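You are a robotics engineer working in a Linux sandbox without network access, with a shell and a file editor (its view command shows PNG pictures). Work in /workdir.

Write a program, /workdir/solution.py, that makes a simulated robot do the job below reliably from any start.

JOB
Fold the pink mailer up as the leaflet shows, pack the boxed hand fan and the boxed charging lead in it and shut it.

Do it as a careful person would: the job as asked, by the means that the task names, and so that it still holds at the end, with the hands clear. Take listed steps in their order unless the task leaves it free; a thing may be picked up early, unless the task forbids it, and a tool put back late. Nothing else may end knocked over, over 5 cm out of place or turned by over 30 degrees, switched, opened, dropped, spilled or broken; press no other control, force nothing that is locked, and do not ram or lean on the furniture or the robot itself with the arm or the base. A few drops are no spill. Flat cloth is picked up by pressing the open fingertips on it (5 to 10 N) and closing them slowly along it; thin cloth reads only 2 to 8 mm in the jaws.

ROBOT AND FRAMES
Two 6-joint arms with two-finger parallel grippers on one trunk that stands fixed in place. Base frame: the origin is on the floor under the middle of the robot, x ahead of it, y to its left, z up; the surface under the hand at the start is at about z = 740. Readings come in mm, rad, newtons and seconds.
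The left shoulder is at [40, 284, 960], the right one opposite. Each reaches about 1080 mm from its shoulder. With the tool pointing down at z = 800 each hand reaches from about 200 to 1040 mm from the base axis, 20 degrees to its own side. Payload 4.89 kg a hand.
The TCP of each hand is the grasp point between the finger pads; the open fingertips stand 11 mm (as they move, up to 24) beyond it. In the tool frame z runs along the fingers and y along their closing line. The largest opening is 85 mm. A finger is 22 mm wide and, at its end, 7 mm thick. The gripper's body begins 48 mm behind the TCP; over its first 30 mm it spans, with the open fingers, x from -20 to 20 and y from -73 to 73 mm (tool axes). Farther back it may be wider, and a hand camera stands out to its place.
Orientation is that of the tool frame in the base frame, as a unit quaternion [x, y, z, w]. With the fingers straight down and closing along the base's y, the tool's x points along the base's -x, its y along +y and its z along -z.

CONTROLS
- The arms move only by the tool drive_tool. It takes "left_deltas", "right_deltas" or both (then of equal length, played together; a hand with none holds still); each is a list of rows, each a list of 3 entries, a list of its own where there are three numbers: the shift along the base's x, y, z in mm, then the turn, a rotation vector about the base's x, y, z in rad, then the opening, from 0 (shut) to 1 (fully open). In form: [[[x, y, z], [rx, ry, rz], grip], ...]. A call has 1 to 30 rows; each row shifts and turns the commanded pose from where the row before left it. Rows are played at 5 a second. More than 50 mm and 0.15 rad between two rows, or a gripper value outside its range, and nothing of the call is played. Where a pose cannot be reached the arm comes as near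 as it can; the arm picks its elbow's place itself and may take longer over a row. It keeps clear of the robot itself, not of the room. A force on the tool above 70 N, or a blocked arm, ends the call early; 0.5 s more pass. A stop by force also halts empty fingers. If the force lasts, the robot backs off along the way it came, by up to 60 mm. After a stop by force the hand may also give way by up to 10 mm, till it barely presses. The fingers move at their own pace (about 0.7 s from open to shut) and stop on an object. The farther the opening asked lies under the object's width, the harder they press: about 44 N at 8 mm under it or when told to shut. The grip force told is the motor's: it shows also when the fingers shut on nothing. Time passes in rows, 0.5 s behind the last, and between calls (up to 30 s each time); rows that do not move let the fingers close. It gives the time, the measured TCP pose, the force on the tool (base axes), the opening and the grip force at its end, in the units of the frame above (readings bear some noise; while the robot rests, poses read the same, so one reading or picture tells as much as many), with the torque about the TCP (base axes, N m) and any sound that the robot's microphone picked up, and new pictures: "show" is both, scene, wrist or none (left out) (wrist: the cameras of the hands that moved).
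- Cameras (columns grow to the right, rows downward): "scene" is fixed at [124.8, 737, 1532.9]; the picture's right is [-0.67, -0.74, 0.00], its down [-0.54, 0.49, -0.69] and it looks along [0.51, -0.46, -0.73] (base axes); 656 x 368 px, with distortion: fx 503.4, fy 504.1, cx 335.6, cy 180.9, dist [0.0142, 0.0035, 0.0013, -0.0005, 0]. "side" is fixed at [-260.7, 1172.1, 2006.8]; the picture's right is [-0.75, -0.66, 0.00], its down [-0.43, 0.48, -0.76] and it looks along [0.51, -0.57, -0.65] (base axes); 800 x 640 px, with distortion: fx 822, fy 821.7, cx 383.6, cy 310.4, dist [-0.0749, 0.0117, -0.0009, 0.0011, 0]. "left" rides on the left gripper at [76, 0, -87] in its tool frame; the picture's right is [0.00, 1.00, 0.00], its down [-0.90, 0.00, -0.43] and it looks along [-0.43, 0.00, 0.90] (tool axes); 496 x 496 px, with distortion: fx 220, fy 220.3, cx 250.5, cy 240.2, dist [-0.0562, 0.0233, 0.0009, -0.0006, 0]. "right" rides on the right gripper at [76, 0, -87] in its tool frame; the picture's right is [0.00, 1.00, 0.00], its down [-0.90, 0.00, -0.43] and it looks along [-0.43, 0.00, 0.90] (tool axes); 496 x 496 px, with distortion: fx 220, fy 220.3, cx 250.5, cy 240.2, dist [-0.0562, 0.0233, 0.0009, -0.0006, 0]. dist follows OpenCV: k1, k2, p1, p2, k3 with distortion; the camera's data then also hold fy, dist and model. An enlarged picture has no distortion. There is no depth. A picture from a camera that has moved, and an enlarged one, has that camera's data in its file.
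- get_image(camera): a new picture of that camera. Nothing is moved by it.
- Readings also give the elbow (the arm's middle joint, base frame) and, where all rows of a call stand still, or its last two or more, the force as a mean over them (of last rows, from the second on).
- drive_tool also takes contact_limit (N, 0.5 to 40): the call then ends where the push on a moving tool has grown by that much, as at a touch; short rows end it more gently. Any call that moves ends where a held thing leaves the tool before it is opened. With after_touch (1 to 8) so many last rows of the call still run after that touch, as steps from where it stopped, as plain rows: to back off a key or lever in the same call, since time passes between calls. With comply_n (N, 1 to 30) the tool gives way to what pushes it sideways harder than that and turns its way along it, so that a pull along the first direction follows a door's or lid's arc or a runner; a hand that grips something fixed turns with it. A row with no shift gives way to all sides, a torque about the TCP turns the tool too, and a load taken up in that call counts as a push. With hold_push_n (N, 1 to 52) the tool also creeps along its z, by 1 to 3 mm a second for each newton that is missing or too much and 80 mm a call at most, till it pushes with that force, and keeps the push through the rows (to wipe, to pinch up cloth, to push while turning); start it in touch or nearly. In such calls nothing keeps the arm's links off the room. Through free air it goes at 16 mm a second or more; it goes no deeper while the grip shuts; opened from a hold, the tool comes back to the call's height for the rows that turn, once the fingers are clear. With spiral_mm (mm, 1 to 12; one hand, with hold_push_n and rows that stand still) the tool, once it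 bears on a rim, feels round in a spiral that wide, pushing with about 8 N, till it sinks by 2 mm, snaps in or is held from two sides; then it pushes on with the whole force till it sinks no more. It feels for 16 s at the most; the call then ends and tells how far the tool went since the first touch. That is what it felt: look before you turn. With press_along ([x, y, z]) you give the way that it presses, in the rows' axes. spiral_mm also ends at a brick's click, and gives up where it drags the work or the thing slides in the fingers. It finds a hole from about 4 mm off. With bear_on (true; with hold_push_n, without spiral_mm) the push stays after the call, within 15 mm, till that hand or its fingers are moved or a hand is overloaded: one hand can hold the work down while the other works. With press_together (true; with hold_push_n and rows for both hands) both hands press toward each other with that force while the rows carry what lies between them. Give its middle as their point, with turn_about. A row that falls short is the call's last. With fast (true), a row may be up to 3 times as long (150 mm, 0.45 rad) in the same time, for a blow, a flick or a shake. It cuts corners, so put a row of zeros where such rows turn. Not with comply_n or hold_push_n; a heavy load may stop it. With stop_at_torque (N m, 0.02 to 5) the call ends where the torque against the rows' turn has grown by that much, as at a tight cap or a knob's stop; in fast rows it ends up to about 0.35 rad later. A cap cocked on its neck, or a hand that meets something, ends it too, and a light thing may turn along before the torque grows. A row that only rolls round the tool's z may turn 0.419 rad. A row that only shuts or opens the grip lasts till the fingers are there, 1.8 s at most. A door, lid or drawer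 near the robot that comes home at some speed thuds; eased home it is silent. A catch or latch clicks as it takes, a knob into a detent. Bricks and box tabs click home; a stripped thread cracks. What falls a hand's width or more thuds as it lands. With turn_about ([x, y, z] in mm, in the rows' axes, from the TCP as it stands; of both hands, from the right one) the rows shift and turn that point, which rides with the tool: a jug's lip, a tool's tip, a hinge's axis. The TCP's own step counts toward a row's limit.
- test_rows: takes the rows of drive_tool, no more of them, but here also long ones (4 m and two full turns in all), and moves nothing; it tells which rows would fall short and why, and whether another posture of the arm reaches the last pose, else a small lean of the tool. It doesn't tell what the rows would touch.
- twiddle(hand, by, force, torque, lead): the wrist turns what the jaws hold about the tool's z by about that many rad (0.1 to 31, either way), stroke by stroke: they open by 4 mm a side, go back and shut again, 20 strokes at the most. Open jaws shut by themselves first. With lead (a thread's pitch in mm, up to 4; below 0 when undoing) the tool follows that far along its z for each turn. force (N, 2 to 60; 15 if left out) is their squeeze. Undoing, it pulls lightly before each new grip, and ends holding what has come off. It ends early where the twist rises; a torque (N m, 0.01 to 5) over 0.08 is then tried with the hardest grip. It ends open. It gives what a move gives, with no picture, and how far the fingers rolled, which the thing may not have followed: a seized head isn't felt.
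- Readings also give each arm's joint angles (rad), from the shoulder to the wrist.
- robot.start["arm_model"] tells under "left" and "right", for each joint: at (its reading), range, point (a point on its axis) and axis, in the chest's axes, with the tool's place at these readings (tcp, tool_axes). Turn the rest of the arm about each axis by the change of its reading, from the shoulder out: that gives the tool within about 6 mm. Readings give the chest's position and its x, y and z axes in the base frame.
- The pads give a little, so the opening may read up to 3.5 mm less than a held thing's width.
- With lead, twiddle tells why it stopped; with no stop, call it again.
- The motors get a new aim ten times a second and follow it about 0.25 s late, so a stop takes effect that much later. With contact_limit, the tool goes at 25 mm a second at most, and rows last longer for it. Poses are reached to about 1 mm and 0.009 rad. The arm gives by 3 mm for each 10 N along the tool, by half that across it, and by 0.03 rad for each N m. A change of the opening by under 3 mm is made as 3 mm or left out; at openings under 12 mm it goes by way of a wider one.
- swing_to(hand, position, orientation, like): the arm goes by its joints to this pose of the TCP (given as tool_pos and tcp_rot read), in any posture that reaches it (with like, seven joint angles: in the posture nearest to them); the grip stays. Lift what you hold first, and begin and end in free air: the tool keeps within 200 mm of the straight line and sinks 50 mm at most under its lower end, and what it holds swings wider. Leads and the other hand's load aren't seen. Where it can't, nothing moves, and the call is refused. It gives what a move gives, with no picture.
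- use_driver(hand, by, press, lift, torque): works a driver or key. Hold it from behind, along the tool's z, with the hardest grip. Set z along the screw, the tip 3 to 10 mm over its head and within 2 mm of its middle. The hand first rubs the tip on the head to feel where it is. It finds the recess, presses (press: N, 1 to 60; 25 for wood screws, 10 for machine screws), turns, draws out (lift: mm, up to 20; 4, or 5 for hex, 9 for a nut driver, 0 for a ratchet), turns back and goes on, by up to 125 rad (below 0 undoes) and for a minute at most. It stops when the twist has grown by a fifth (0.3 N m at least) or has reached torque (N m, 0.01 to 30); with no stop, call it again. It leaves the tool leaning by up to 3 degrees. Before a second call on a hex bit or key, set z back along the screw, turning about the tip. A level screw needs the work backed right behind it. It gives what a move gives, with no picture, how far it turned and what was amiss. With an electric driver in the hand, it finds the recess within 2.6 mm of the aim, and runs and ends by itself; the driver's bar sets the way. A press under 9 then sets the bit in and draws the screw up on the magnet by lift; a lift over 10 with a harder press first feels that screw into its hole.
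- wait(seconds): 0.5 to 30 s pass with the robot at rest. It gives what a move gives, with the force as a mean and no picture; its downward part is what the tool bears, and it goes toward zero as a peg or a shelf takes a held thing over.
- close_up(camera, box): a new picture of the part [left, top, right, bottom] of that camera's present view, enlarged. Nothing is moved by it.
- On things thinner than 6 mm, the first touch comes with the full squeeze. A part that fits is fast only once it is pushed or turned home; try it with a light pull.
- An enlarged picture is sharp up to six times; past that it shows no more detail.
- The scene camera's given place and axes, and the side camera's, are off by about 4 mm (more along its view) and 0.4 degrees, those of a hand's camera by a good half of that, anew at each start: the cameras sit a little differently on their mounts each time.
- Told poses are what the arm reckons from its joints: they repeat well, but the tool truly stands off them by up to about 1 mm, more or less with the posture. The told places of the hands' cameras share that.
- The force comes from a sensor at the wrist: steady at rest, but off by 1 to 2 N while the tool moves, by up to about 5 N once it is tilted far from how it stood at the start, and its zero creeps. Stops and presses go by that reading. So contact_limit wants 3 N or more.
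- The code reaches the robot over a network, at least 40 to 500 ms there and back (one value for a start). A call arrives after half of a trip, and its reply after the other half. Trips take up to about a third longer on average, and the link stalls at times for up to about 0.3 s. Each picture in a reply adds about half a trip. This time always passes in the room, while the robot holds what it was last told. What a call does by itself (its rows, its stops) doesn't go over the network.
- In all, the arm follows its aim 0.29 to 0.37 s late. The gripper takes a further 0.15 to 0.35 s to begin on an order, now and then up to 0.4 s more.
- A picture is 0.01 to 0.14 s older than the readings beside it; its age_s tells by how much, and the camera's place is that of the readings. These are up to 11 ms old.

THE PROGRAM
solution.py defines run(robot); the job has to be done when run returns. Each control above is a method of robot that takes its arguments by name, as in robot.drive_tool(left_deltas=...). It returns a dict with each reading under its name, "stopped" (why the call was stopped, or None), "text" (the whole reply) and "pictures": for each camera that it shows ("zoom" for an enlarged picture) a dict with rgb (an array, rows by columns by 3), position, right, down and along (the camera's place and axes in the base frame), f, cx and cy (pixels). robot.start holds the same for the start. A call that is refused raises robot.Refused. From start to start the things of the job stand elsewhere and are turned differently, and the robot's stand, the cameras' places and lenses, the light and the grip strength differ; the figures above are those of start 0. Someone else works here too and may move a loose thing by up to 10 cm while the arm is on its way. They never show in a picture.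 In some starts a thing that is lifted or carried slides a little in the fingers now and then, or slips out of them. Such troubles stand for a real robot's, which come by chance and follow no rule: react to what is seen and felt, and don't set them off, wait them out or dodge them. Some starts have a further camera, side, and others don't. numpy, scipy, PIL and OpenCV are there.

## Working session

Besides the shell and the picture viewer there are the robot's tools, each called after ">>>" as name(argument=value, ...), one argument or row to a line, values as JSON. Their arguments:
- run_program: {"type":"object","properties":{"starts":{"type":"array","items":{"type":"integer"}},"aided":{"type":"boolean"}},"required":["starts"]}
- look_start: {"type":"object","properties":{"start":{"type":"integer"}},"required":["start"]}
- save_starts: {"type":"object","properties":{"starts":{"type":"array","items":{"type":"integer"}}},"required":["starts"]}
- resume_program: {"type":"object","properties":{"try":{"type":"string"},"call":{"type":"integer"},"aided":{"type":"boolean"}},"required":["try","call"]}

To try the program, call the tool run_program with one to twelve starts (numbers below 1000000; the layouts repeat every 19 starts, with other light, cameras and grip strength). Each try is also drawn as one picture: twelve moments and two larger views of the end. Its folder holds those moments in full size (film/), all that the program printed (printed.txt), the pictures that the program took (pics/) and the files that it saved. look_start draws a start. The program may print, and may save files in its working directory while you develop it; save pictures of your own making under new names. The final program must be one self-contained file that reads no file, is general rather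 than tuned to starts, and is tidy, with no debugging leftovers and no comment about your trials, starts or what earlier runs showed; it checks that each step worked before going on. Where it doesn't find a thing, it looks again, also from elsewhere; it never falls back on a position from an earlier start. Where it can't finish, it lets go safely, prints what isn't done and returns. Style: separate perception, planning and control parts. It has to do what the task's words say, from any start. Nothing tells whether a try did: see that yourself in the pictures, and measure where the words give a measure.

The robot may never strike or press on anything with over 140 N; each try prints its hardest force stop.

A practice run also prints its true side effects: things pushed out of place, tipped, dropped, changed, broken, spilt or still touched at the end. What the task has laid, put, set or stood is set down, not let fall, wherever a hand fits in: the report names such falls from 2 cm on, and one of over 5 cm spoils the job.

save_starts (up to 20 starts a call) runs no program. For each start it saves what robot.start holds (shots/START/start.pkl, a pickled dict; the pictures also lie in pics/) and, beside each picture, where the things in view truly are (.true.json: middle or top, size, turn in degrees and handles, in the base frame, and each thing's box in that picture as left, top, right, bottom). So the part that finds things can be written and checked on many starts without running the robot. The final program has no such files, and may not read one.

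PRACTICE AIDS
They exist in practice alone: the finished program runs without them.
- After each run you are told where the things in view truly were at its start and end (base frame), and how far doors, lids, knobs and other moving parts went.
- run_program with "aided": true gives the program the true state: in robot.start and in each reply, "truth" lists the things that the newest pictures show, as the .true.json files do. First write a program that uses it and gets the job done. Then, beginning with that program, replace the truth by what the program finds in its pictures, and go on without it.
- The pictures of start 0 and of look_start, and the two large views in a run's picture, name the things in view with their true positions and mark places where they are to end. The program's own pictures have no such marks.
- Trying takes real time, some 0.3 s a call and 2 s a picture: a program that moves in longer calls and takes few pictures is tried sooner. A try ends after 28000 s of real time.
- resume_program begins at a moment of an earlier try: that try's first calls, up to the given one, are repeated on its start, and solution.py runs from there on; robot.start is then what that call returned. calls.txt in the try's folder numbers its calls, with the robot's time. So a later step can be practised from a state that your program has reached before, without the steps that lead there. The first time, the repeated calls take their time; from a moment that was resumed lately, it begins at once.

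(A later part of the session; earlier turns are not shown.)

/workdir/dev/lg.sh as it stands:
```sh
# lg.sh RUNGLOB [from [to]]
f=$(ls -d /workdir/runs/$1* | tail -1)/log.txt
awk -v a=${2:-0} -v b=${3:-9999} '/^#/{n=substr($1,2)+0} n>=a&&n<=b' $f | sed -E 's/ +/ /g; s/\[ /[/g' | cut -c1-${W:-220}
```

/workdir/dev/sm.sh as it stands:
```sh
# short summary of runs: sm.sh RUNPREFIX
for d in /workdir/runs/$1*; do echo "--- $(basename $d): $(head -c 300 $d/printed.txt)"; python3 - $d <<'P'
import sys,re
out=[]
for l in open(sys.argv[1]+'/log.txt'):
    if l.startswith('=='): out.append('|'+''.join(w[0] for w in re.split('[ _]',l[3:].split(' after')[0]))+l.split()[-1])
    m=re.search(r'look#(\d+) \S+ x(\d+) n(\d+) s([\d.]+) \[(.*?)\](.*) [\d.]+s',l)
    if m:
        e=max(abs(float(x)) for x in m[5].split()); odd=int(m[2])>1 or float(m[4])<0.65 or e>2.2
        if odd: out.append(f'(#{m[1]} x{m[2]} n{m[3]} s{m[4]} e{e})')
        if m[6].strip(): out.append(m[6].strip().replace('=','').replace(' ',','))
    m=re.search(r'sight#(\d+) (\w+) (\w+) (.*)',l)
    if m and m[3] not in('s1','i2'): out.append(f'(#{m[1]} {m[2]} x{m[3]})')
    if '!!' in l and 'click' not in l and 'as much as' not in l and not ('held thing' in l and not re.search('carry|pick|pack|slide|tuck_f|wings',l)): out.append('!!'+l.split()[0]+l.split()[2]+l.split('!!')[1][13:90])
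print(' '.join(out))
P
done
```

>>> run_program(
  starts=[0,1,3,9,10,12],
  aided=true,
)

```text
start 0: the program ran to its end; ended at 605 s after 341 calls; force stops 0; side effects: none; picture: runs/045_start0/film.png
truly, at the start (base frame, mm): pink mailer middle [576.0, 111.0, 741.0], turned -114.0 degrees; boxed hand fan middle [637.0, -236.0, 758.0], turned 93.0 degrees; pink mailer inside top [579.0, 109.0, 743.0], turned -114.0 degrees; boxed charging lead middle [762.0, -194.0, 749.0], turned 73.0 degrees; electric cross screwdriver middle [563.0, -521.0, 899.0], turned 0.0 degrees; cross screwdriver middle [648.0, -521.0, 841.0], turned 0.0 degrees; way bar (green end pushed in: it drives in; red: o middle [563.0, -526.0, 848.0], slid to 5.0 (shut -5.0, open 5.0); electric cross screwdriver shaft middle [563.0, -520.0, 795.0], turned to -0.0 degrees (shut 0.0, open 360.0); pink mailer left front ear middle [537.0, 276.0, 741.0], turned to -0.0 degrees (shut 90.0, open 0.0); pink mailer front wall middle [481.0, 153.0, 741.0], turned to 0.0 degrees (shut 90.0, open 0.0); pink mailer left outer wall middle [636.0, 244.0, 741.0], turned to -0.0 degrees (shut 90.0, open 0.0); pink mailer left wall top middle [652.0, 281.0, 741.0], turned to 0.0 degrees (shut 90.0, open 0.0); boxed spare switch middle [891.0, -395.0, 760.0], turned -90.0 degrees; pink mailer left inner wall middle [669.0, 318.0, 741.0], turned to 0.0 degrees (shut 90.0, open 0.0); boxed spare switch middle [889.0, -446.0, 760.0], turned -91.0 degrees; pink mailer right front ear middle [427.0, 30.0, 741.0], turned to -0.0 degrees (shut 90.0, open 0.0)
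truly, at the end (base frame, mm): pink mailer middle [643.0, 89.0, 741.0], turned -89.0 degrees; boxed hand fan middle [618.0, 91.0, 761.0], turned 90.0 degrees; pink mailer inside top [647.0, 89.0, 743.0], turned -89.0 degrees; boxed charging lead middle [672.0, 92.0, 752.0], turned 90.0 degrees; pink mailer right wall top middle [645.0, -16.0, 817.0], turned to 86.1 degrees (shut 90.0, open 0.0); pink mailer left wall top middle [642.0, 195.0, 817.0], turned to 87.1 degrees (shut 90.0, open 0.0); pink mailer right lid wing middle [645.0, -8.0, 786.0], turned to 89.2 degrees (shut 90.0, open 0.0); pink mailer left lid wing middle [642.0, 187.0, 786.0], turned to 89.2 degrees (shut 90.0, open 0.0); pink mailer right front ear middle [608.0, -16.0, 778.0], turned to 89.6 degrees (shut 90.0, open 0.0); pink mailer right outer wall middle [645.0, -19.0, 779.0], turned to 89.7 degrees (shut 90.0, open 0.0); pink mailer right inner wall middle [645.0, -12.0, 780.0], turned to 93.3 degrees (shut 90.0, open 0.0); pink mailer lid middle [643.0, 89.0, 814.0], turned to 90.9 degrees (shut 90.0, open 0.0); pink mailer left front ear middle [605.0, 194.0, 778.0], turned to 89.6 degrees (shut 90.0, open 0.0); pink mailer left outer wall middle [642.0, 198.0, 779.0], turned to 89.6 degrees (shut 90.0, open 0.0); pink mailer left inner wall middle [642.0, 191.0, 780.0], turned to 92.3 degrees (shut 90.0, open 0.0); pink mailer right back ear middle [680.0, -15.0, 777.0], turned to 89.6 degrees (shut 90.0, open 0.0)
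truly, parts that move: way bar (green end pushed in: it drives in; red: o slides from -5 (shut) to 5 (open) mm: 5 at the start, 5 to 5 on the way, 5 at the end; electric cross screwdriver shaft turns from 0 (shut) to 360 (open) degrees: -0 at the start, -0 to -0 on the way, -0 at the end; pink mailer left front ear turns from 90 (shut) to 0 (open) degrees: -0 at the start, -37.8 to 154 on the way, 89.6 at the end; pink mailer front wall turns from 90 (shut) to 0 (open) degrees: 0 at the start, 0 to 149.5 on the way, 89.3 at the end; pink mailer left outer wall turns from 90 (shut) to 0 (open) degrees: -0 at the start, -0.7 to 90.3 on the way, 89.6 at the end; pink mailer left wall top turns from 90 (shut) to 0 (open) degrees: 0 at the start, -0.8 to 99.6 on the way, 87.1 at the end; pink mailer left inner wall turns from 90 (shut) to 0 (open) degrees: 0 at the start, 0 to 104.5 on the way, 92.3 at the end; pink mailer right front ear turns from 90 (shut) to 0 (open) degrees: -0 at the start, -37.8 to 153.2 on the way, 89.6 at the end
The mailer is folded, packed and shut.

start 1: the program ran to its end; ended at 344 s after 167 calls; force stops 1, the hardest at 70 N; side effects: none; picture: runs/045_start1/film.png
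truly, at the start (base frame, mm): pink mailer middle [645.0, 202.0, 741.0], turned -60.0 degrees; boxed hand fan middle [742.0, -208.0, 758.0], turned -117.0 degrees; pink mailer inside top [648.0, 204.0, 743.0], turned -60.0 degrees; boxed charging lead middle [616.0, -165.0, 749.0], turned 165.0 degrees; electric cross screwdriver middle [663.0, -521.0, 899.0], turned 0.0 degrees; cross screwdriver middle [748.0, -521.0, 841.0], turned 0.0 degrees; way bar (green end pushed in: it drives in; red: o middle [663.0, -525.0, 848.0], slid to 5.0 (shut -5.0, open 5.0); electric cross screwdriver shaft middle [663.0, -520.0, 795.0], turned to -0.0 degrees (shut 0.0, open 360.0); pink mailer left outer wall middle [572.0, 329.0, 741.0], turned to -0.0 degrees (shut 90.0, open 0.0); pink mailer left wall top middle [552.0, 365.0, 741.0], turned to 0.0 degrees (shut 90.0, open 0.0); pink mailer left back ear middle [667.0, 371.0, 741.0], turned to 0.0 degrees (shut 90.0, open 0.0); pink mailer left inner wall middle [532.0, 400.0, 741.0], turned to 0.0 degrees (shut 90.0, open 0.0); pink mailer left front ear middle [489.0, 269.0, 741.0], turned to -0.0 degrees (shut 90.0, open 0.0); boxed spare switch middle [991.0, -395.0, 760.0], turned -90.0 degrees; pink mailer left lid wing middle [763.0, 414.0, 741.0], turned to 0.0 degrees (shut 90.0, open 0.0); pink mailer back wall middle [735.0, 254.0, 741.0], turned to -0.0 degrees (shut 90.0, open 0.0)
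truly, at the end (base frame, mm): pink mailer middle [626.0, 105.0, 742.0], turned -82.0 degrees; boxed hand fan middle [742.0, -208.0, 758.0], turned -117.0 degrees; pink mailer inside top [630.0, 106.0, 743.0], turned -82.0 degrees; boxed charging lead middle [616.0, -165.0, 749.0], turned 165.0 degrees; pink mailer left inner wall middle [593.0, 330.0, 743.0], turned to 2.4 degrees (shut 90.0, open 0.0); pink mailer tuck flap middle [734.0, 121.0, 976.0], turned to 12.7 degrees (shut 90.0, open 0.0); pink mailer right lid wing middle [735.0, -6.0, 879.0], turned to -0.2 degrees (shut 90.0, open 0.0); pink mailer left wall top middle [598.0, 290.0, 742.0], turned to 0.3 degrees (shut 90.0, open 0.0); pink mailer lid middle [716.0, 118.0, 879.0], turned to -8.3 degrees (shut 90.0, open 0.0); pink mailer right inner wall middle [644.0, -15.0, 819.0], turned to 70.5 degrees (shut 90.0, open 0.0); pink mailer left lid wing middle [698.0, 243.0, 879.0], turned to 0.1 degrees (shut 90.0, open 0.0); pink mailer left outer wall middle [604.0, 249.0, 742.0], turned to -0.1 degrees (shut 90.0, open 0.0); pink mailer right wall top middle [649.0, -49.0, 803.0], turned to 38.3 degrees (shut 90.0, open 0.0); pink mailer right front ear middle [604.0, -5.0, 779.0], turned to 89.2 degrees (shut 90.0, open 0.0); pink mailer left back ear middle [651.0, 216.0, 781.0], turned to 88.5 degrees (shut 90.0, open 0.0); pink mailer right back ear middle [682.0, 6.0, 781.0], turned to 88.0 degrees (shut 90.0, open 0.0)
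truly, parts that move: way bar (green end pushed in: it drives in; red: o slides from -5 (shut) to 5 (open) mm: 5 at the start, 5 to 5 on the way, 5 at the end; electric cross screwdriver shaft turns from 0 (shut) to 360 (open) degrees: -0 at the start, -0 to -0 on the way, -0 at the end; pink mailer left outer wall turns from 90 (shut) to 0 (open) degrees: -0 at the start, -9.6 to 0.7 on the way, -0.1 at the end; pink mailer left wall top turns from 90 (shut) to 0 (open) degrees: 0 at the start, -0.9 to 7.7 on the way, 0.3 at the end; pink mailer left back ear turns from 90 (shut) to 0 (open) degrees: 0 at the start, -30 to 151.9 on the way, 88.5 at the end; pink mailer left inner wall turns from 90 (shut) to 0 (open) degrees: 0 at the start, 0 to 11.2 on the way, 2.4 at the end; pink mailer left front ear turns from 90 (shut) to 0 (open) degrees: -0 at the start, -28.2 to 153.7 on the way, 90.3 at the end; pink mailer left lid wing turns from 90 (shut) to 0 (open) degrees: 0 at the start, 0 to 0.1 on the way, 0.1 at the end
Stopped: stopped in row 4 (left hand): the force on the tool passed its limit at 70 N (the readings are from after the stop); the commanded pose is now the measured one. Not done: roll the side walls over; find the goods; pack the boxed charging lead; pack the boxed hand fan; bend the tuck flap; shut the lid.

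start 3: the program ran to its end; ended at 835 s after 380 calls; force stops 0; side effects: none; picture: runs/045_start3/film.png
truly, at the start (base frame, mm): pink mailer middle [589.0, 142.0, 741.0], turned -85.0 degrees; boxed hand fan middle [652.0, -192.0, 758.0], turned 171.0 degrees; pink mailer inside top [593.0, 142.0, 743.0], turned -85.0 degrees; boxed charging lead middle [903.0, -57.0, 749.0], turned 30.0 degrees; electric cross screwdriver middle [613.0, -471.0, 899.0], turned 0.0 degrees; cross screwdriver middle [698.0, -471.0, 841.0], turned 0.0 degrees; way bar (green end pushed in: it drives in; red: o middle [613.0, -476.0, 848.0], slid to 5.0 (shut -5.0, open 5.0); pink mailer left outer wall middle [576.0, 287.0, 741.0], turned to -0.0 degrees (shut 90.0, open 0.0); pink mailer left back ear middle [680.0, 285.0, 741.0], turned to 0.0 degrees (shut 90.0, open 0.0); pink mailer left wall top middle [573.0, 328.0, 741.0], turned to 0.0 degrees (shut 90.0, open 0.0); pink mailer left inner wall middle [569.0, 368.0, 741.0], turned to 0.0 degrees (shut 90.0, open 0.0); electric cross screwdriver shaft middle [613.0, -470.0, 795.0], turned to -0.0 degrees (shut 0.0, open 360.0); pink mailer right inner wall middle [609.0, -85.0, 741.0], turned to 0.0 degrees (shut 90.0, open 0.0); pink mailer back wall middle [693.0, 151.0, 741.0], turned to -0.0 degrees (shut 90.0, open 0.0); pink mailer left front ear middle [475.0, 267.0, 741.0], turned to -0.0 degrees (shut 90.0, open 0.0); pink mailer left lid wing middle [784.0, 284.0, 741.0], turned to 0.0 degrees (shut 90.0, open 0.0)
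truly, at the end (base frame, mm): pink mailer middle [646.0, 90.0, 741.0], turned -90.0 degrees; boxed hand fan middle [620.0, 91.0, 761.0], turned -90.0 degrees; pink mailer inside top [650.0, 90.0, 743.0], turned -90.0 degrees; boxed charging lead middle [678.0, 91.0, 752.0], turned 90.0 degrees; pink mailer right wall top middle [646.0, -15.0, 817.0], turned to 87.7 degrees (shut 90.0, open 0.0); pink mailer left wall top middle [646.0, 195.0, 817.0], turned to 86.2 degrees (shut 90.0, open 0.0); pink mailer right lid wing middle [647.0, -7.0, 786.0], turned to 89.2 degrees (shut 90.0, open 0.0); pink mailer left lid wing middle [647.0, 187.0, 786.0], turned to 89.2 degrees (shut 90.0, open 0.0); pink mailer right front ear middle [610.0, -15.0, 778.0], turned to 89.6 degrees (shut 90.0, open 0.0); pink mailer right outer wall middle [646.0, -18.0, 779.0], turned to 89.6 degrees (shut 90.0, open 0.0); pink mailer left front ear middle [609.0, 195.0, 778.0], turned to 89.6 degrees (shut 90.0, open 0.0); pink mailer right inner wall middle [646.0, -11.0, 780.0], turned to 91.8 degrees (shut 90.0, open 0.0); pink mailer left outer wall middle [646.0, 199.0, 779.0], turned to 89.7 degrees (shut 90.0, open 0.0); pink mailer left inner wall middle [646.0, 191.0, 780.0], turned to 93.2 degrees (shut 90.0, open 0.0); pink mailer lid middle [646.0, 90.0, 814.0], turned to 91.0 degrees (shut 90.0, open 0.0); pink mailer right back ear middle [682.0, -15.0, 777.0], turned to 89.6 degrees (shut 90.0, open 0.0)
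truly, parts that move: way bar (green end pushed in: it drives in; red: o slides from -5 (shut) to 5 (open) mm: 5 at the start, 5 to 5 on the way, 5 at the end; pink mailer left outer wall turns from 90 (shut) to 0 (open) degrees: -0 at the start, -0.1 to 90.3 on the way, 89.7 at the end; pink mailer left back ear turns from 90 (shut) to 0 (open) degrees: 0 at the start, -32.1 to 151.1 on the way, 89.6 at the end; pink mailer left wall top turns from 90 (shut) to 0 (open) degrees: 0 at the start, -0.7 to 99.2 on the way, 86.2 at the end; pink mailer left inner wall turns from 90 (shut) to 0 (open) degrees: 0 at the start, 0 to 109.7 on the way, 93.2 at the end; electric cross screwdriver shaft turns from 0 (shut) to 360 (open) degrees: -0 at the start, -0 to -0 on the way, -0 at the end; pink mailer right inner wall turns from 90 (shut) to 0 (open) degrees: 0 at the start, 0 to 110.4 on the way, 91.8 at the end; pink mailer back wall turns from 90 (shut) to 0 (open) degrees: -0 at the start, -0 to 149.1 on the way, 91 at the end
The mailer is folded, packed and shut.

start 9: the program ran to its end; ended at 306 s after 172 calls; force stops 1, the hardest at 70 N; side effects: none; picture: runs/045_start9/film.png
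truly, at the start (base frame, mm): pink mailer middle [631.0, 104.0, 741.0], turned -91.0 degrees; boxed hand fan middle [778.0, -234.0, 758.0], turned -87.0 degrees; pink mailer inside top [635.0, 104.0, 743.0], turned -91.0 degrees; boxed charging lead middle [874.0, -177.0, 749.0], turned -83.0 degrees; pink mailer left front ear middle [530.0, 240.0, 741.0], turned to -0.0 degrees (shut 90.0, open 0.0); pink mailer left outer wall middle [632.0, 250.0, 741.0], turned to -0.0 degrees (shut 90.0, open 0.0); pink mailer left wall top middle [633.0, 291.0, 741.0], turned to 0.0 degrees (shut 90.0, open 0.0); pink mailer left inner wall middle [633.0, 331.0, 741.0], turned to 0.0 degrees (shut 90.0, open 0.0); pink mailer right inner wall middle [629.0, -123.0, 741.0], turned to 0.0 degrees (shut 90.0, open 0.0); pink mailer front wall middle [527.0, 105.0, 741.0], turned to 0.0 degrees (shut 90.0, open 0.0); pink mailer left back ear middle [735.0, 238.0, 741.0], turned to 0.0 degrees (shut 90.0, open 0.0); pink mailer right wall top middle [630.0, -83.0, 741.0], turned to 0.0 degrees (shut 90.0, open 0.0); electric cross screwdriver middle [663.0, -571.0, 899.0], turned 0.0 degrees; pink mailer right outer wall middle [630.0, -42.0, 741.0], turned to -0.0 degrees (shut 90.0, open 0.0); pink mailer back wall middle [735.0, 103.0, 741.0], turned to -0.0 degrees (shut 90.0, open 0.0); way bar (green end pushed in: it drives in; red: o middle [663.0, -576.0, 848.0], slid to 5.0 (shut -5.0, open 5.0)
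truly, at the end (base frame, mm): pink mailer middle [626.0, 98.0, 742.0], turned -83.0 degrees; boxed hand fan middle [778.0, -234.0, 758.0], turned -87.0 degrees; pink mailer inside top [630.0, 98.0, 743.0], turned -83.0 degrees; boxed charging lead middle [874.0, -177.0, 749.0], turned -83.0 degrees; pink mailer left inner wall middle [596.0, 323.0, 742.0], turned to 0.4 degrees (shut 90.0, open 0.0); pink mailer tuck flap middle [736.0, 112.0, 975.0], turned to 14.1 degrees (shut 90.0, open 0.0); pink mailer left wall top middle [602.0, 283.0, 742.0], turned to 0.3 degrees (shut 90.0, open 0.0); pink mailer right lid wing middle [734.0, -15.0, 879.0], turned to -0.5 degrees (shut 90.0, open 0.0); pink mailer lid middle [717.0, 109.0, 879.0], turned to -9.7 degrees (shut 90.0, open 0.0); pink mailer right inner wall middle [642.0, -22.0, 818.0], turned to 73.6 degrees (shut 90.0, open 0.0); pink mailer left lid wing middle [701.0, 234.0, 880.0], turned to 0.2 degrees (shut 90.0, open 0.0); pink mailer left outer wall middle [607.0, 242.0, 742.0], turned to -0.4 degrees (shut 90.0, open 0.0); pink mailer right wall top middle [646.0, -57.0, 803.0], turned to 37.2 degrees (shut 90.0, open 0.0); pink mailer left back ear middle [652.0, 208.0, 781.0], turned to 88.2 degrees (shut 90.0, open 0.0); pink mailer right front ear middle [603.0, -12.0, 779.0], turned to 88.9 degrees (shut 90.0, open 0.0); pink mailer left front ear middle [575.0, 197.0, 779.0], turned to 89.0 degrees (shut 90.0, open 0.0)
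truly, parts that move: pink mailer left front ear turns from 90 (shut) to 0 (open) degrees: -0 at the start, -35.7 to 152.8 on the way, 89 at the end; pink mailer left outer wall turns from 90 (shut) to 0 (open) degrees: -0 at the start, -7.7 to 1 on the way, -0.4 at the end; pink mailer left wall top turns from 90 (shut) to 0 (open) degrees: 0 at the start, -0.8 to 6.9 on the way, 0.3 at the end; pink mailer left inner wall turns from 90 (shut) to 0 (open) degrees: 0 at the start, 0 to 9.9 on the way, 0.4 at the end; pink mailer right inner wall turns from 90 (shut) to 0 (open) degrees: 0 at the start, 0 to 132.1 on the way, 73.6 at the end; pink mailer front wall turns from 90 (shut) to 0 (open) degrees: 0 at the start, 0 to 149.1 on the way, 88.3 at the end; pink mailer left back ear turns from 90 (shut) to 0 (open) degrees: 0 at the start, -34 to 151.9 on the way, 88.2 at the end; pink mailer right wall top turns from 90 (shut) to 0 (open) degrees: 0 at the start, -1.4 to 70.5 on the way, 37.2 at the end
Stopped: stopped in row 4 (left hand): the force on the tool passed its limit at 70 N (the readings are from after the stop); the commanded pose is now the measured one. Not done: roll the side walls over; find the goods; pack the boxed charging lead; pack the boxed hand fan; bend the tuck flap; shut the lid.

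start 10: the program ran to its end; ended at 488 s after 278 calls; force stops 0; side effects: none; picture: runs/045_start10/film.png
truly, at the start (base frame, mm): pink mailer middle [670.0, 133.0, 741.0], turned -98.0 degrees; boxed hand fan middle [713.0, -230.0, 758.0], turned -113.0 degrees; pink mailer inside top [674.0, 133.0, 743.0], turned -98.0 degrees; boxed charging lead middle [909.0, -132.0, 749.0], turned -103.0 degrees; pink mailer front wall middle [567.0, 147.0, 741.0], turned to 0.0 degrees (shut 90.0, open 0.0); pink mailer left front ear middle [586.0, 281.0, 741.0], turned to -0.0 degrees (shut 90.0, open 0.0); pink mailer right inner wall middle [640.0, -92.0, 741.0], turned to 0.0 degrees (shut 90.0, open 0.0); pink mailer right front ear middle [551.0, 13.0, 741.0], turned to -0.0 degrees (shut 90.0, open 0.0); pink mailer right wall top middle [645.0, -52.0, 741.0], turned to 0.0 degrees (shut 90.0, open 0.0); pink mailer left outer wall middle [690.0, 278.0, 741.0], turned to 0.0 degrees (shut 90.0, open 0.0); pink mailer left wall top middle [695.0, 318.0, 741.0], turned to 0.0 degrees (shut 90.0, open 0.0); pink mailer right outer wall middle [651.0, -12.0, 741.0], turned to 0.0 degrees (shut 90.0, open 0.0); pink mailer left inner wall middle [701.0, 358.0, 741.0], turned to 0.0 degrees (shut 90.0, open 0.0); pink mailer back wall middle [774.0, 119.0, 741.0], turned to -0.0 degrees (shut 90.0, open 0.0); pink mailer left back ear middle [790.0, 253.0, 741.0], turned to 0.0 degrees (shut 90.0, open 0.0); pink mailer right back ear middle [754.0, -15.0, 741.0], turned to 0.0 degrees (shut 90.0, open 0.0)
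truly, at the end (base frame, mm): pink mailer middle [606.0, 189.0, 741.0], turned -90.0 degrees; boxed hand fan middle [713.0, -230.0, 758.0], turned -113.0 degrees; pink mailer inside top [610.0, 189.0, 743.0], turned -90.0 degrees; boxed charging lead middle [909.0, -132.0, 749.0], turned -103.0 degrees; pink mailer left inner wall middle [607.0, 416.0, 742.0], turned to 0.7 degrees (shut 90.0, open 0.0); pink mailer left wall top middle [607.0, 376.0, 742.0], turned to -0.8 degrees (shut 90.0, open 0.0); pink mailer left lid wing middle [691.0, 314.0, 881.0], turned to 0.0 degrees (shut 90.0, open 0.0); pink mailer left outer wall middle [607.0, 335.0, 742.0], turned to 0.1 degrees (shut 90.0, open 0.0); pink mailer left front ear middle [569.0, 294.0, 779.0], turned to 89.8 degrees (shut 90.0, open 0.0); pink mailer left back ear middle [645.0, 294.0, 779.0], turned to 88.9 degrees (shut 90.0, open 0.0); pink mailer right lid wing middle [690.0, 63.0, 881.0], turned to -0.3 degrees (shut 90.0, open 0.0); pink mailer tuck flap middle [703.0, 188.0, 978.0], turned to 10.5 degrees (shut 90.0, open 0.0); pink mailer lid middle [690.0, 188.0, 880.0], turned to -7.9 degrees (shut 90.0, open 0.0); pink mailer right inner wall middle [605.0, 27.0, 793.0], turned to 76.5 degrees (shut 90.0, open 0.0); pink mailer front wall middle [538.0, 189.0, 779.0], turned to 87.9 degrees (shut 90.0, open 0.0); pink mailer back wall middle [675.0, 188.0, 779.0], turned to 86.5 degrees (shut 90.0, open 0.0)
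truly, parts that move: pink mailer front wall turns from 90 (shut) to 0 (open) degrees: 0 at the start, 0 to 147.6 on the way, 87.9 at the end; pink mailer left front ear turns from 90 (shut) to 0 (open) degrees: -0 at the start, -29.1 to 152.8 on the way, 89.8 at the end; pink mailer right inner wall turns from 90 (shut) to 0 (open) degrees: 0 at the start, 0 to 130.5 on the way, 76.5 at the end; pink mailer right front ear turns from 90 (shut) to 0 (open) degrees: -0 at the start, -29.1 to 152.9 on the way, 90.1 at the end; pink mailer right wall top turns from 90 (shut) to 0 (open) degrees: 0 at the start, -1.4 to 70.2 on the way, 39.6 at the end; pink mailer left outer wall turns from 90 (shut) to 0 (open) degrees: 0 at the start, -1.9 to 3.2 on the way, 0.1 at the end; pink mailer left wall top turns from 90 (shut) to 0 (open) degrees: 0 at the start, -0.8 to 0.4 on the way, -0.8 at the end; pink mailer right outer wall turns from 90 (shut) to 0 (open) degrees: 0 at the start, -0.1 to 90.4 on the way, 13.8 at the end
Stopped: the right side wall doesn't lock. Not done: roll the side walls over; find the goods; pack the boxed charging lead; pack the boxed hand fan; bend the tuck flap; shut the lid.

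start 12: the program ran to its end; ended at 684 s after 342 calls; force stops 0; side effects: none; picture: runs/045_start12/film.png
truly, at the start (base frame, mm): pink mailer middle [603.0, 268.0, 741.0], turned -104.0 degrees; boxed hand fan middle [526.0, -90.0, 758.0], turned 26.0 degrees; pink mailer inside top [607.0, 267.0, 743.0], turned -104.0 degrees; boxed charging lead middle [756.0, -99.0, 749.0], turned -48.0 degrees; pink mailer right inner wall middle [547.0, 48.0, 741.0], turned to 0.0 degrees (shut 90.0, open 0.0); pink mailer front wall middle [502.0, 294.0, 741.0], turned to 0.0 degrees (shut 90.0, open 0.0); electric cross screwdriver middle [563.0, -421.0, 899.0], turned 0.0 degrees; pink mailer right wall top middle [557.0, 87.0, 741.0], turned to 0.0 degrees (shut 90.0, open 0.0); pink mailer left front ear middle [537.0, 425.0, 741.0], turned to -0.0 degrees (shut 90.0, open 0.0); pink mailer left outer wall middle [639.0, 410.0, 741.0], turned to -0.0 degrees (shut 90.0, open 0.0); way bar (green end pushed in: it drives in; red: o middle [563.0, -426.0, 848.0], slid to 5.0 (shut -5.0, open 5.0); cross screwdriver middle [648.0, -421.0, 841.0], turned 0.0 degrees; pink mailer right outer wall middle [567.0, 127.0, 741.0], turned to -0.0 degrees (shut 90.0, open 0.0); pink mailer right front ear middle [470.0, 163.0, 741.0], turned to -0.0 degrees (shut 90.0, open 0.0); pink mailer back wall middle [704.0, 243.0, 741.0], turned to -0.0 degrees (shut 90.0, open 0.0); pink mailer left wall top middle [649.0, 449.0, 741.0], turned to 0.0 degrees (shut 90.0, open 0.0)
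truly, at the end (base frame, mm): pink mailer middle [658.0, 187.0, 741.0], turned -91.0 degrees; boxed hand fan middle [638.0, 188.0, 761.0], turned 90.0 degrees; pink mailer right wall top middle [657.0, 82.0, 817.0], turned to 78.3 degrees (shut 90.0, open 0.0); pink mailer left wall top middle [659.0, 293.0, 817.0], turned to 87.9 degrees (shut 90.0, open 0.0); pink mailer right lid wing middle [658.0, 90.0, 786.0], turned to 89.2 degrees (shut 90.0, open 0.0); pink mailer left lid wing middle [660.0, 285.0, 786.0], turned to 89.2 degrees (shut 90.0, open 0.0); pink mailer right front ear middle [620.0, 83.0, 778.0], turned to 89.6 degrees (shut 90.0, open 0.0); pink mailer right inner wall middle [657.0, 86.0, 781.0], turned to 101.0 degrees (shut 90.0, open 0.0); pink mailer right outer wall middle [657.0, 79.0, 779.0], turned to 89.7 degrees (shut 90.0, open 0.0); pink mailer lid middle [658.0, 187.0, 815.0], turned to 90.6 degrees (shut 90.0, open 0.0); pink mailer left front ear middle [622.0, 293.0, 778.0], turned to 89.6 degrees (shut 90.0, open 0.0); pink mailer left outer wall middle [659.0, 296.0, 779.0], turned to 89.6 degrees (shut 90.0, open 0.0); pink mailer left inner wall middle [659.0, 289.0, 780.0], turned to 91.5 degrees (shut 90.0, open 0.0); pink mailer left back ear middle [695.0, 292.0, 777.0], turned to 89.6 degrees (shut 90.0, open 0.0); pink mailer tuck flap middle [594.0, 188.0, 779.0], turned to 89.1 degrees (shut 90.0, open 0.0); pink mailer front wall middle [591.0, 188.0, 779.0], turned to 89.3 degrees (shut 90.0, open 0.0)
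truly, parts that move: pink mailer right inner wall turns from 90 (shut) to 0 (open) degrees: 0 at the start, 0 to 123 on the way, 101 at the end; pink mailer front wall turns from 90 (shut) to 0 (open) degrees: 0 at the start, 0 to 150.5 on the way, 89.3 at the end; pink mailer right wall top turns from 90 (shut) to 0 (open) degrees: 0 at the start, -0.8 to 81.8 on the way, 78.3 at the end; pink mailer left front ear turns from 90 (shut) to 0 (open) degrees: -0 at the start, -41.6 to 154.9 on the way, 89.6 at the end; pink mailer left outer wall turns from 90 (shut) to 0 (open) degrees: -0 at the start, -2.1 to 90.3 on the way, 89.6 at the end; way bar (green end pushed in: it drives in; red: o slides from -5 (shut) to 5 (open) mm: 5 at the start, 5 to 5 on the way, 5 at the end; pink mailer right outer wall turns from 90 (shut) to 0 (open) degrees: -0 at the start, -0.1 to 90.4 on the way, 89.7 at the end; pink mailer right front ear turns from 90 (shut) to 0 (open) degrees: -0 at the start, -41.6 to 153.9 on the way, 89.6 at the end
The mailer is folded, packed and shut.
```

```bash
cd /workdir; bash dev/sm.sh 045; bash dev/lg.sh 045_start9 125 175
```

```text
--- 045_start0: The mailer is folded, packed and shut.
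|ftm#0 |ftfwu#8 F88/88 |mrtf#34 |ftbwu#47 B89/88?,L1/2,F85/86? |ftei#75 |fe-#75 B72/72?,L3/2,F88/89?,lB91/89,lF90/91 |fe1#98 B72/73?,L3/2,F87/87?,rB91/90,rF90/90 |sw#113 B87/85?,L-6/-6?,F88/89? |rtswo#127 |fsw1#127 rW35/34,rI17/20 |rsf1#143 |fsw-#163 (#167 x1 n116 s0.61 e2.3) lW37/36?,lI16/17 |rsf-#179 L-10/-7? |ftg#205 |ptbcl#226 |pu#234 |ptbhf#268 |pu#276 |bttf#298 L-10/-8 |stl#310 |fw#310 L-10/-8,lG-0/0,rG1/-0 L90/91?,T90/89?,lG90/89,rG90/89
--- 045_start1: Stopped: stopped in row 4 (left hand): the force on the tool passed its limit at 70 N (the readings are from after the stop); the commanded pose is now the measured one. Not done: roll the side walls over; find the goods; pack the boxed charging lead; pack the boxed hand fan; bend the tuck flap; shu
|ftm#0 |ftfwu#8 F87/87 |mrtf#34 |ftbwu#47 (#57 x1 n163 s0.84 e2.4) (#75 x1 n214 s0.62 e0.4) B89/89?,L5/6,F86/85? |ftei#75 |fe-#75 B73/73?,L6/6,F87/88?,lB91/89,lF90/90 |fe1#98 B74/74?,L6/6,F87/88?,rB91/90,rF91/92 |sw#113 B86/86?,L-5/-6?,F87/88? |rtswo#127 |fsw1#127 rW36/35,rI16/20 |rsf1#143 !!#163inspect:1308'stopped in row 4 (left hand): the force on the tool passed its limit at 70 N
--- 045_start10: Stopped: the right side wall doesn't lock. Not done: roll the side walls over; find the goods; pack the boxed charging lead; pack the boxed hand fan; bend the tuck flap; shut the lid.
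|ftm#0 |ftfwu#8 F85/87 |mrtf#34 |ftbwu#47 (#75 x1 n195 s0.63 e1.4) B89/89?,L3/4,F86/85? |ftei#75 |fe-#75 B73/73?,L4/4,F85/85?,lB90/89,lF89/90 |fe1#98 B68/68?,L5/4,F78/79?,rB91/89,rF91/90 |sw#113 B86/86?,L-7/-7?,F87/88? |rtswo#127 |fsw1#127 rW36/35,rI16/20 |rsf1#143 rW52/51,rI14/72 |rsf1#168 rW3/15,rI25/72 (#193 x1 n111 s0.59 e2.7) (#209 x1 n123 s0.63 e0.8) rW47/15,rI17/75 |rsf1#209 rW1/14,rI27/75 (#235 x1 n112 s0.58 e2.9) rW51/15,rI16/76 |rsf1#251 rW1/14,rI28/76
--- 045_start12: The mailer is folded, packed and shut.
|ftm#0 |ftfwu#8 F88/89 |mrtf#34 |ftbwu#47 B88/89?,L1/2,F87/87? |ftei#75 |fe-#75 B73/73?,L2/2,F88/89?,lB91/90,lF90/91 |fe1#98 B73/73?,L2/2,F88/89?,rB91/89,rF90/91 |sw#113 B87/87?,L-8/-7?,F88/90? |rtswo#127 |fsw1#127 rW35/34,rI17/21 |rsf1#143 |fsw-#163 (#167 x1 n118 s0.63 e1.8) lW36/36?,lI17/15 |rsf-#179 L-10/-7? |ftg#206 |ptbcl#227 |pu#235 |ptbhf#269 |pu#277 |bttf#299 L-11/-10 |stl#311 |fw#311 L-11/-9,lG1/0,rG0/0 L90/91?,T90/89?,lG90/89,rG90/89
--- 045_start3: The mailer is folded, packed and shut.
|ftm#0 |ftfwu#8 F1/-0 F2/-0 F88/88 |mrtf#72 |ftbwu#85 B87/88?,L3/2,F87/88? |ftei#113 |fe-#113 B73/73?,L1/2,F87/88?,lB90/89,lF90/90 |fe1#136 B73/74?,L2/2,F88/88?,rB91/89,rF90/91 |sw#151 B87/87?,L-8/-7?,F88/89? |rtswo#165 |fsw1#165 rW38/37,rI15/18 |rsf1#181 |fsw-#201 (#205 x1 n122 s0.63 e1.0) lW39/38?,lI18/15 |rsf-#217 L-10/-8? |ftg#244 |ptbcl#265 |pu#273 |ptbhf#307 |pu#315 |bttf#337 L-9/-8 |stl#349 |fw#349 L-11/-9?,lG0/0,rG0/0 L90/91?,T90/89?,lG90/89,rG90/89
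--- 045_start9: Stopped: stopped in row 4 (left hand): the force on the tool passed its limit at 70 N (the readings are from after the stop); the commanded pose is now the measured one. Not done: roll the side walls over; find the goods; pack the boxed charging lead; pack the boxed hand fan; bend the tuck flap; shu
|ftm#0 |ftfwu#8 F88/88 |mrtf#38 |ftbwu#51 B88/88?,L1/1,F88/88? |ftei#79 |fe-#79 B72/72?,L2/1,F88/88?,lB91/89,lF90/90 |fe1#102 B69/69?,L2/1?,F88/88,rB91/88,rF91/90 |sw#117 B86/88?,L-9/-8?,F88/89? |rtswo#131 |fsw1#131 rW35/33,rI18/22 |rsf1#147 !!#168inspect:1308'stopped in row 4 (left hand): the force on the tool passed its limit at 70 N
#125 231 square_walls:1229 
#126 232 square_walls:1230 R[130 73 151][0 2 0]g3 L=-7
#127 235 square_walls:1231 R[132 73 153][1 1 0]g51 
#128 239 square_walls:1232 R[214 22 191][0 0 0]g85 
 look#131 square_walls:1234 x1 n198 s0.91 [0.4 -0.5 0.5] B=86/88? L=-9/-8? F=88/89? 0.3s
== roll the side walls over after #131
== fold_side_wall 1 after #131
#132 242 approach:965 R[226 2 93][0 0 0]g85 
 look#135 approach:966 x1 n133 s0.73 [0.5 -0.6 0.4] 0.2s
#136 245 feel_height:1048 R[226 2 7][-1 0 1]g85 
#137 248 feel_height:1049 R[226 3 2][0 1 1]g85 
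#138 250 pry:1078 R[221 2 2][6 2 2]g85 
#139 251 pry:1081 R[221 2 2][12 1 2]g86 
#140 252 pry:1082 R[190 2 63][5 2 4]g86 rI=40 rR=14
#141 254 pry:1083 R[228 2 6][0 0 1]g85 rI=14 rR=-1
#142 257 lift_side_flap:1255 R[64 1 130][0 1 2]g43 rI=46 rR=13 rW=75
#143 258 lift_side_flap:1257 R[192 2 93][0 1 0]g43 rI=22 rR=2 rW=34
#144 261 inspect:1308 R[216 22 190][-1 0 0]g85 
 look#147 inspect:1310 x1 n196 s0.89 [0.6 -1.4 0.5] rW=35/33 rI=18/22 0.3s
== roll_side_flap 1 after #147
#148 266 roll_side_flap:1273 R[241 -1 57][1 0 -1]g59 
#149 269 roll_side_flap:1276 R[103 -3 96][2 1 0]g59 rI=38 rR=11 rW=90 rB=90
#150 271 roll_side_flap:1276 R[93 -3 47][-1 0 2]g52 rI=97 rR=32
#151 274 lock_side_wall:1289 R[95 -3 13][0 -2 1]g36 rI=132 rR=26 B=86
#152 276 lock_side_wall:1290 R[103 -3 13][-1 0 0]g14 z=746 lW=-3 lI=2 rI=125 rR=50 !! {'stopped': 'stopped in row 8 (right hand): the held thing left the tool; the commanded pose is now the measured one'}
#153 278 lock_side_wall:1290 R[104 -3 14][-4 0 0]g12 lW=-1 rI=123 rR=54
#154 278 lock_side_wall:1291 R[106 -2 13][-1 1 1]g9 lW=-2 lR=2 rR=56 !! {'stopped': 'stopped in row 1 (right hand): the held thing left the tool; the commanded pose is now the measured one'}
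#155 280 lock_side_wall:1291 R[106 -3 14][-2 2 0]g9 rR=58
#156 282 lock_side_wall:1292 R[105 -3 14][-4 -1 -1]g11 z=744 lW=0 lR=-0
#157 283 lock_side_wall:1294 R[106 -3 9][-2 1 1]g11 z=742 rI=121
#158 284 lock_side_wall:1294 R[106 -3 8][-1 -2 6]g10 
#159 285 lock_side_wall:1294 R[106 -2 8][-3 -2 12]g10 rI=116 rR=63
#160 286 lock_side_wall:1294 R[105 -2 6][1 -3 17]g10 rI=110 rR=69
#161 287 lock_side_wall:1294 R[105 -2 6][-1 -5 22]g10 
#162 290 lock_side_wall:1297 R[106 -3 6][3 -5 24]g9 x=605 lW=-1
#163 292 lock_side_wall:1298 R[105 -3 8][0 -2 4]g21 rI=108 rR=66
#164 293 lock_side_wall:1299 R[106 -3 19][-1 1 0]g21 z=745 tilt=2 lW=1 rI=114 rR=61
#165 295 let_go:1011 R[106 -4 21][-2 0 0]g35 z=742 tilt=0 rI=111 rR=56
#166 296 let_go:1012 R[107 -3 90][-12 2 -6]g36 y=176 z=781 tilt=9 lW=-8 lR=7 lI=10 rI=119 rR=54
#168 299 inspect:1308 R[88 -21 147][0 1 1]g85 x=626 y=98 yaw=-83 z=742 tilt=0 lW=-0 lR=0 lI=0 rI=74 rR=37 rW=51 B=84 rB=88 L=-10 !! {'stopped': 'stopped in row 4 (left hand): the force on the tool passed its limit at 70 
#169 300 clear_hands:1611 L[-287 14 3][3 -1 7]g86 
#170 302 clear_hands:1613 L[-312 17 107][0 0 0]g85 
#171 304 clear_hands:1611 R[86 -22 145][0 1 1]g85 
#172 306 clear_hands:1613 R[84 -23 256][0 1 0]g85 
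```

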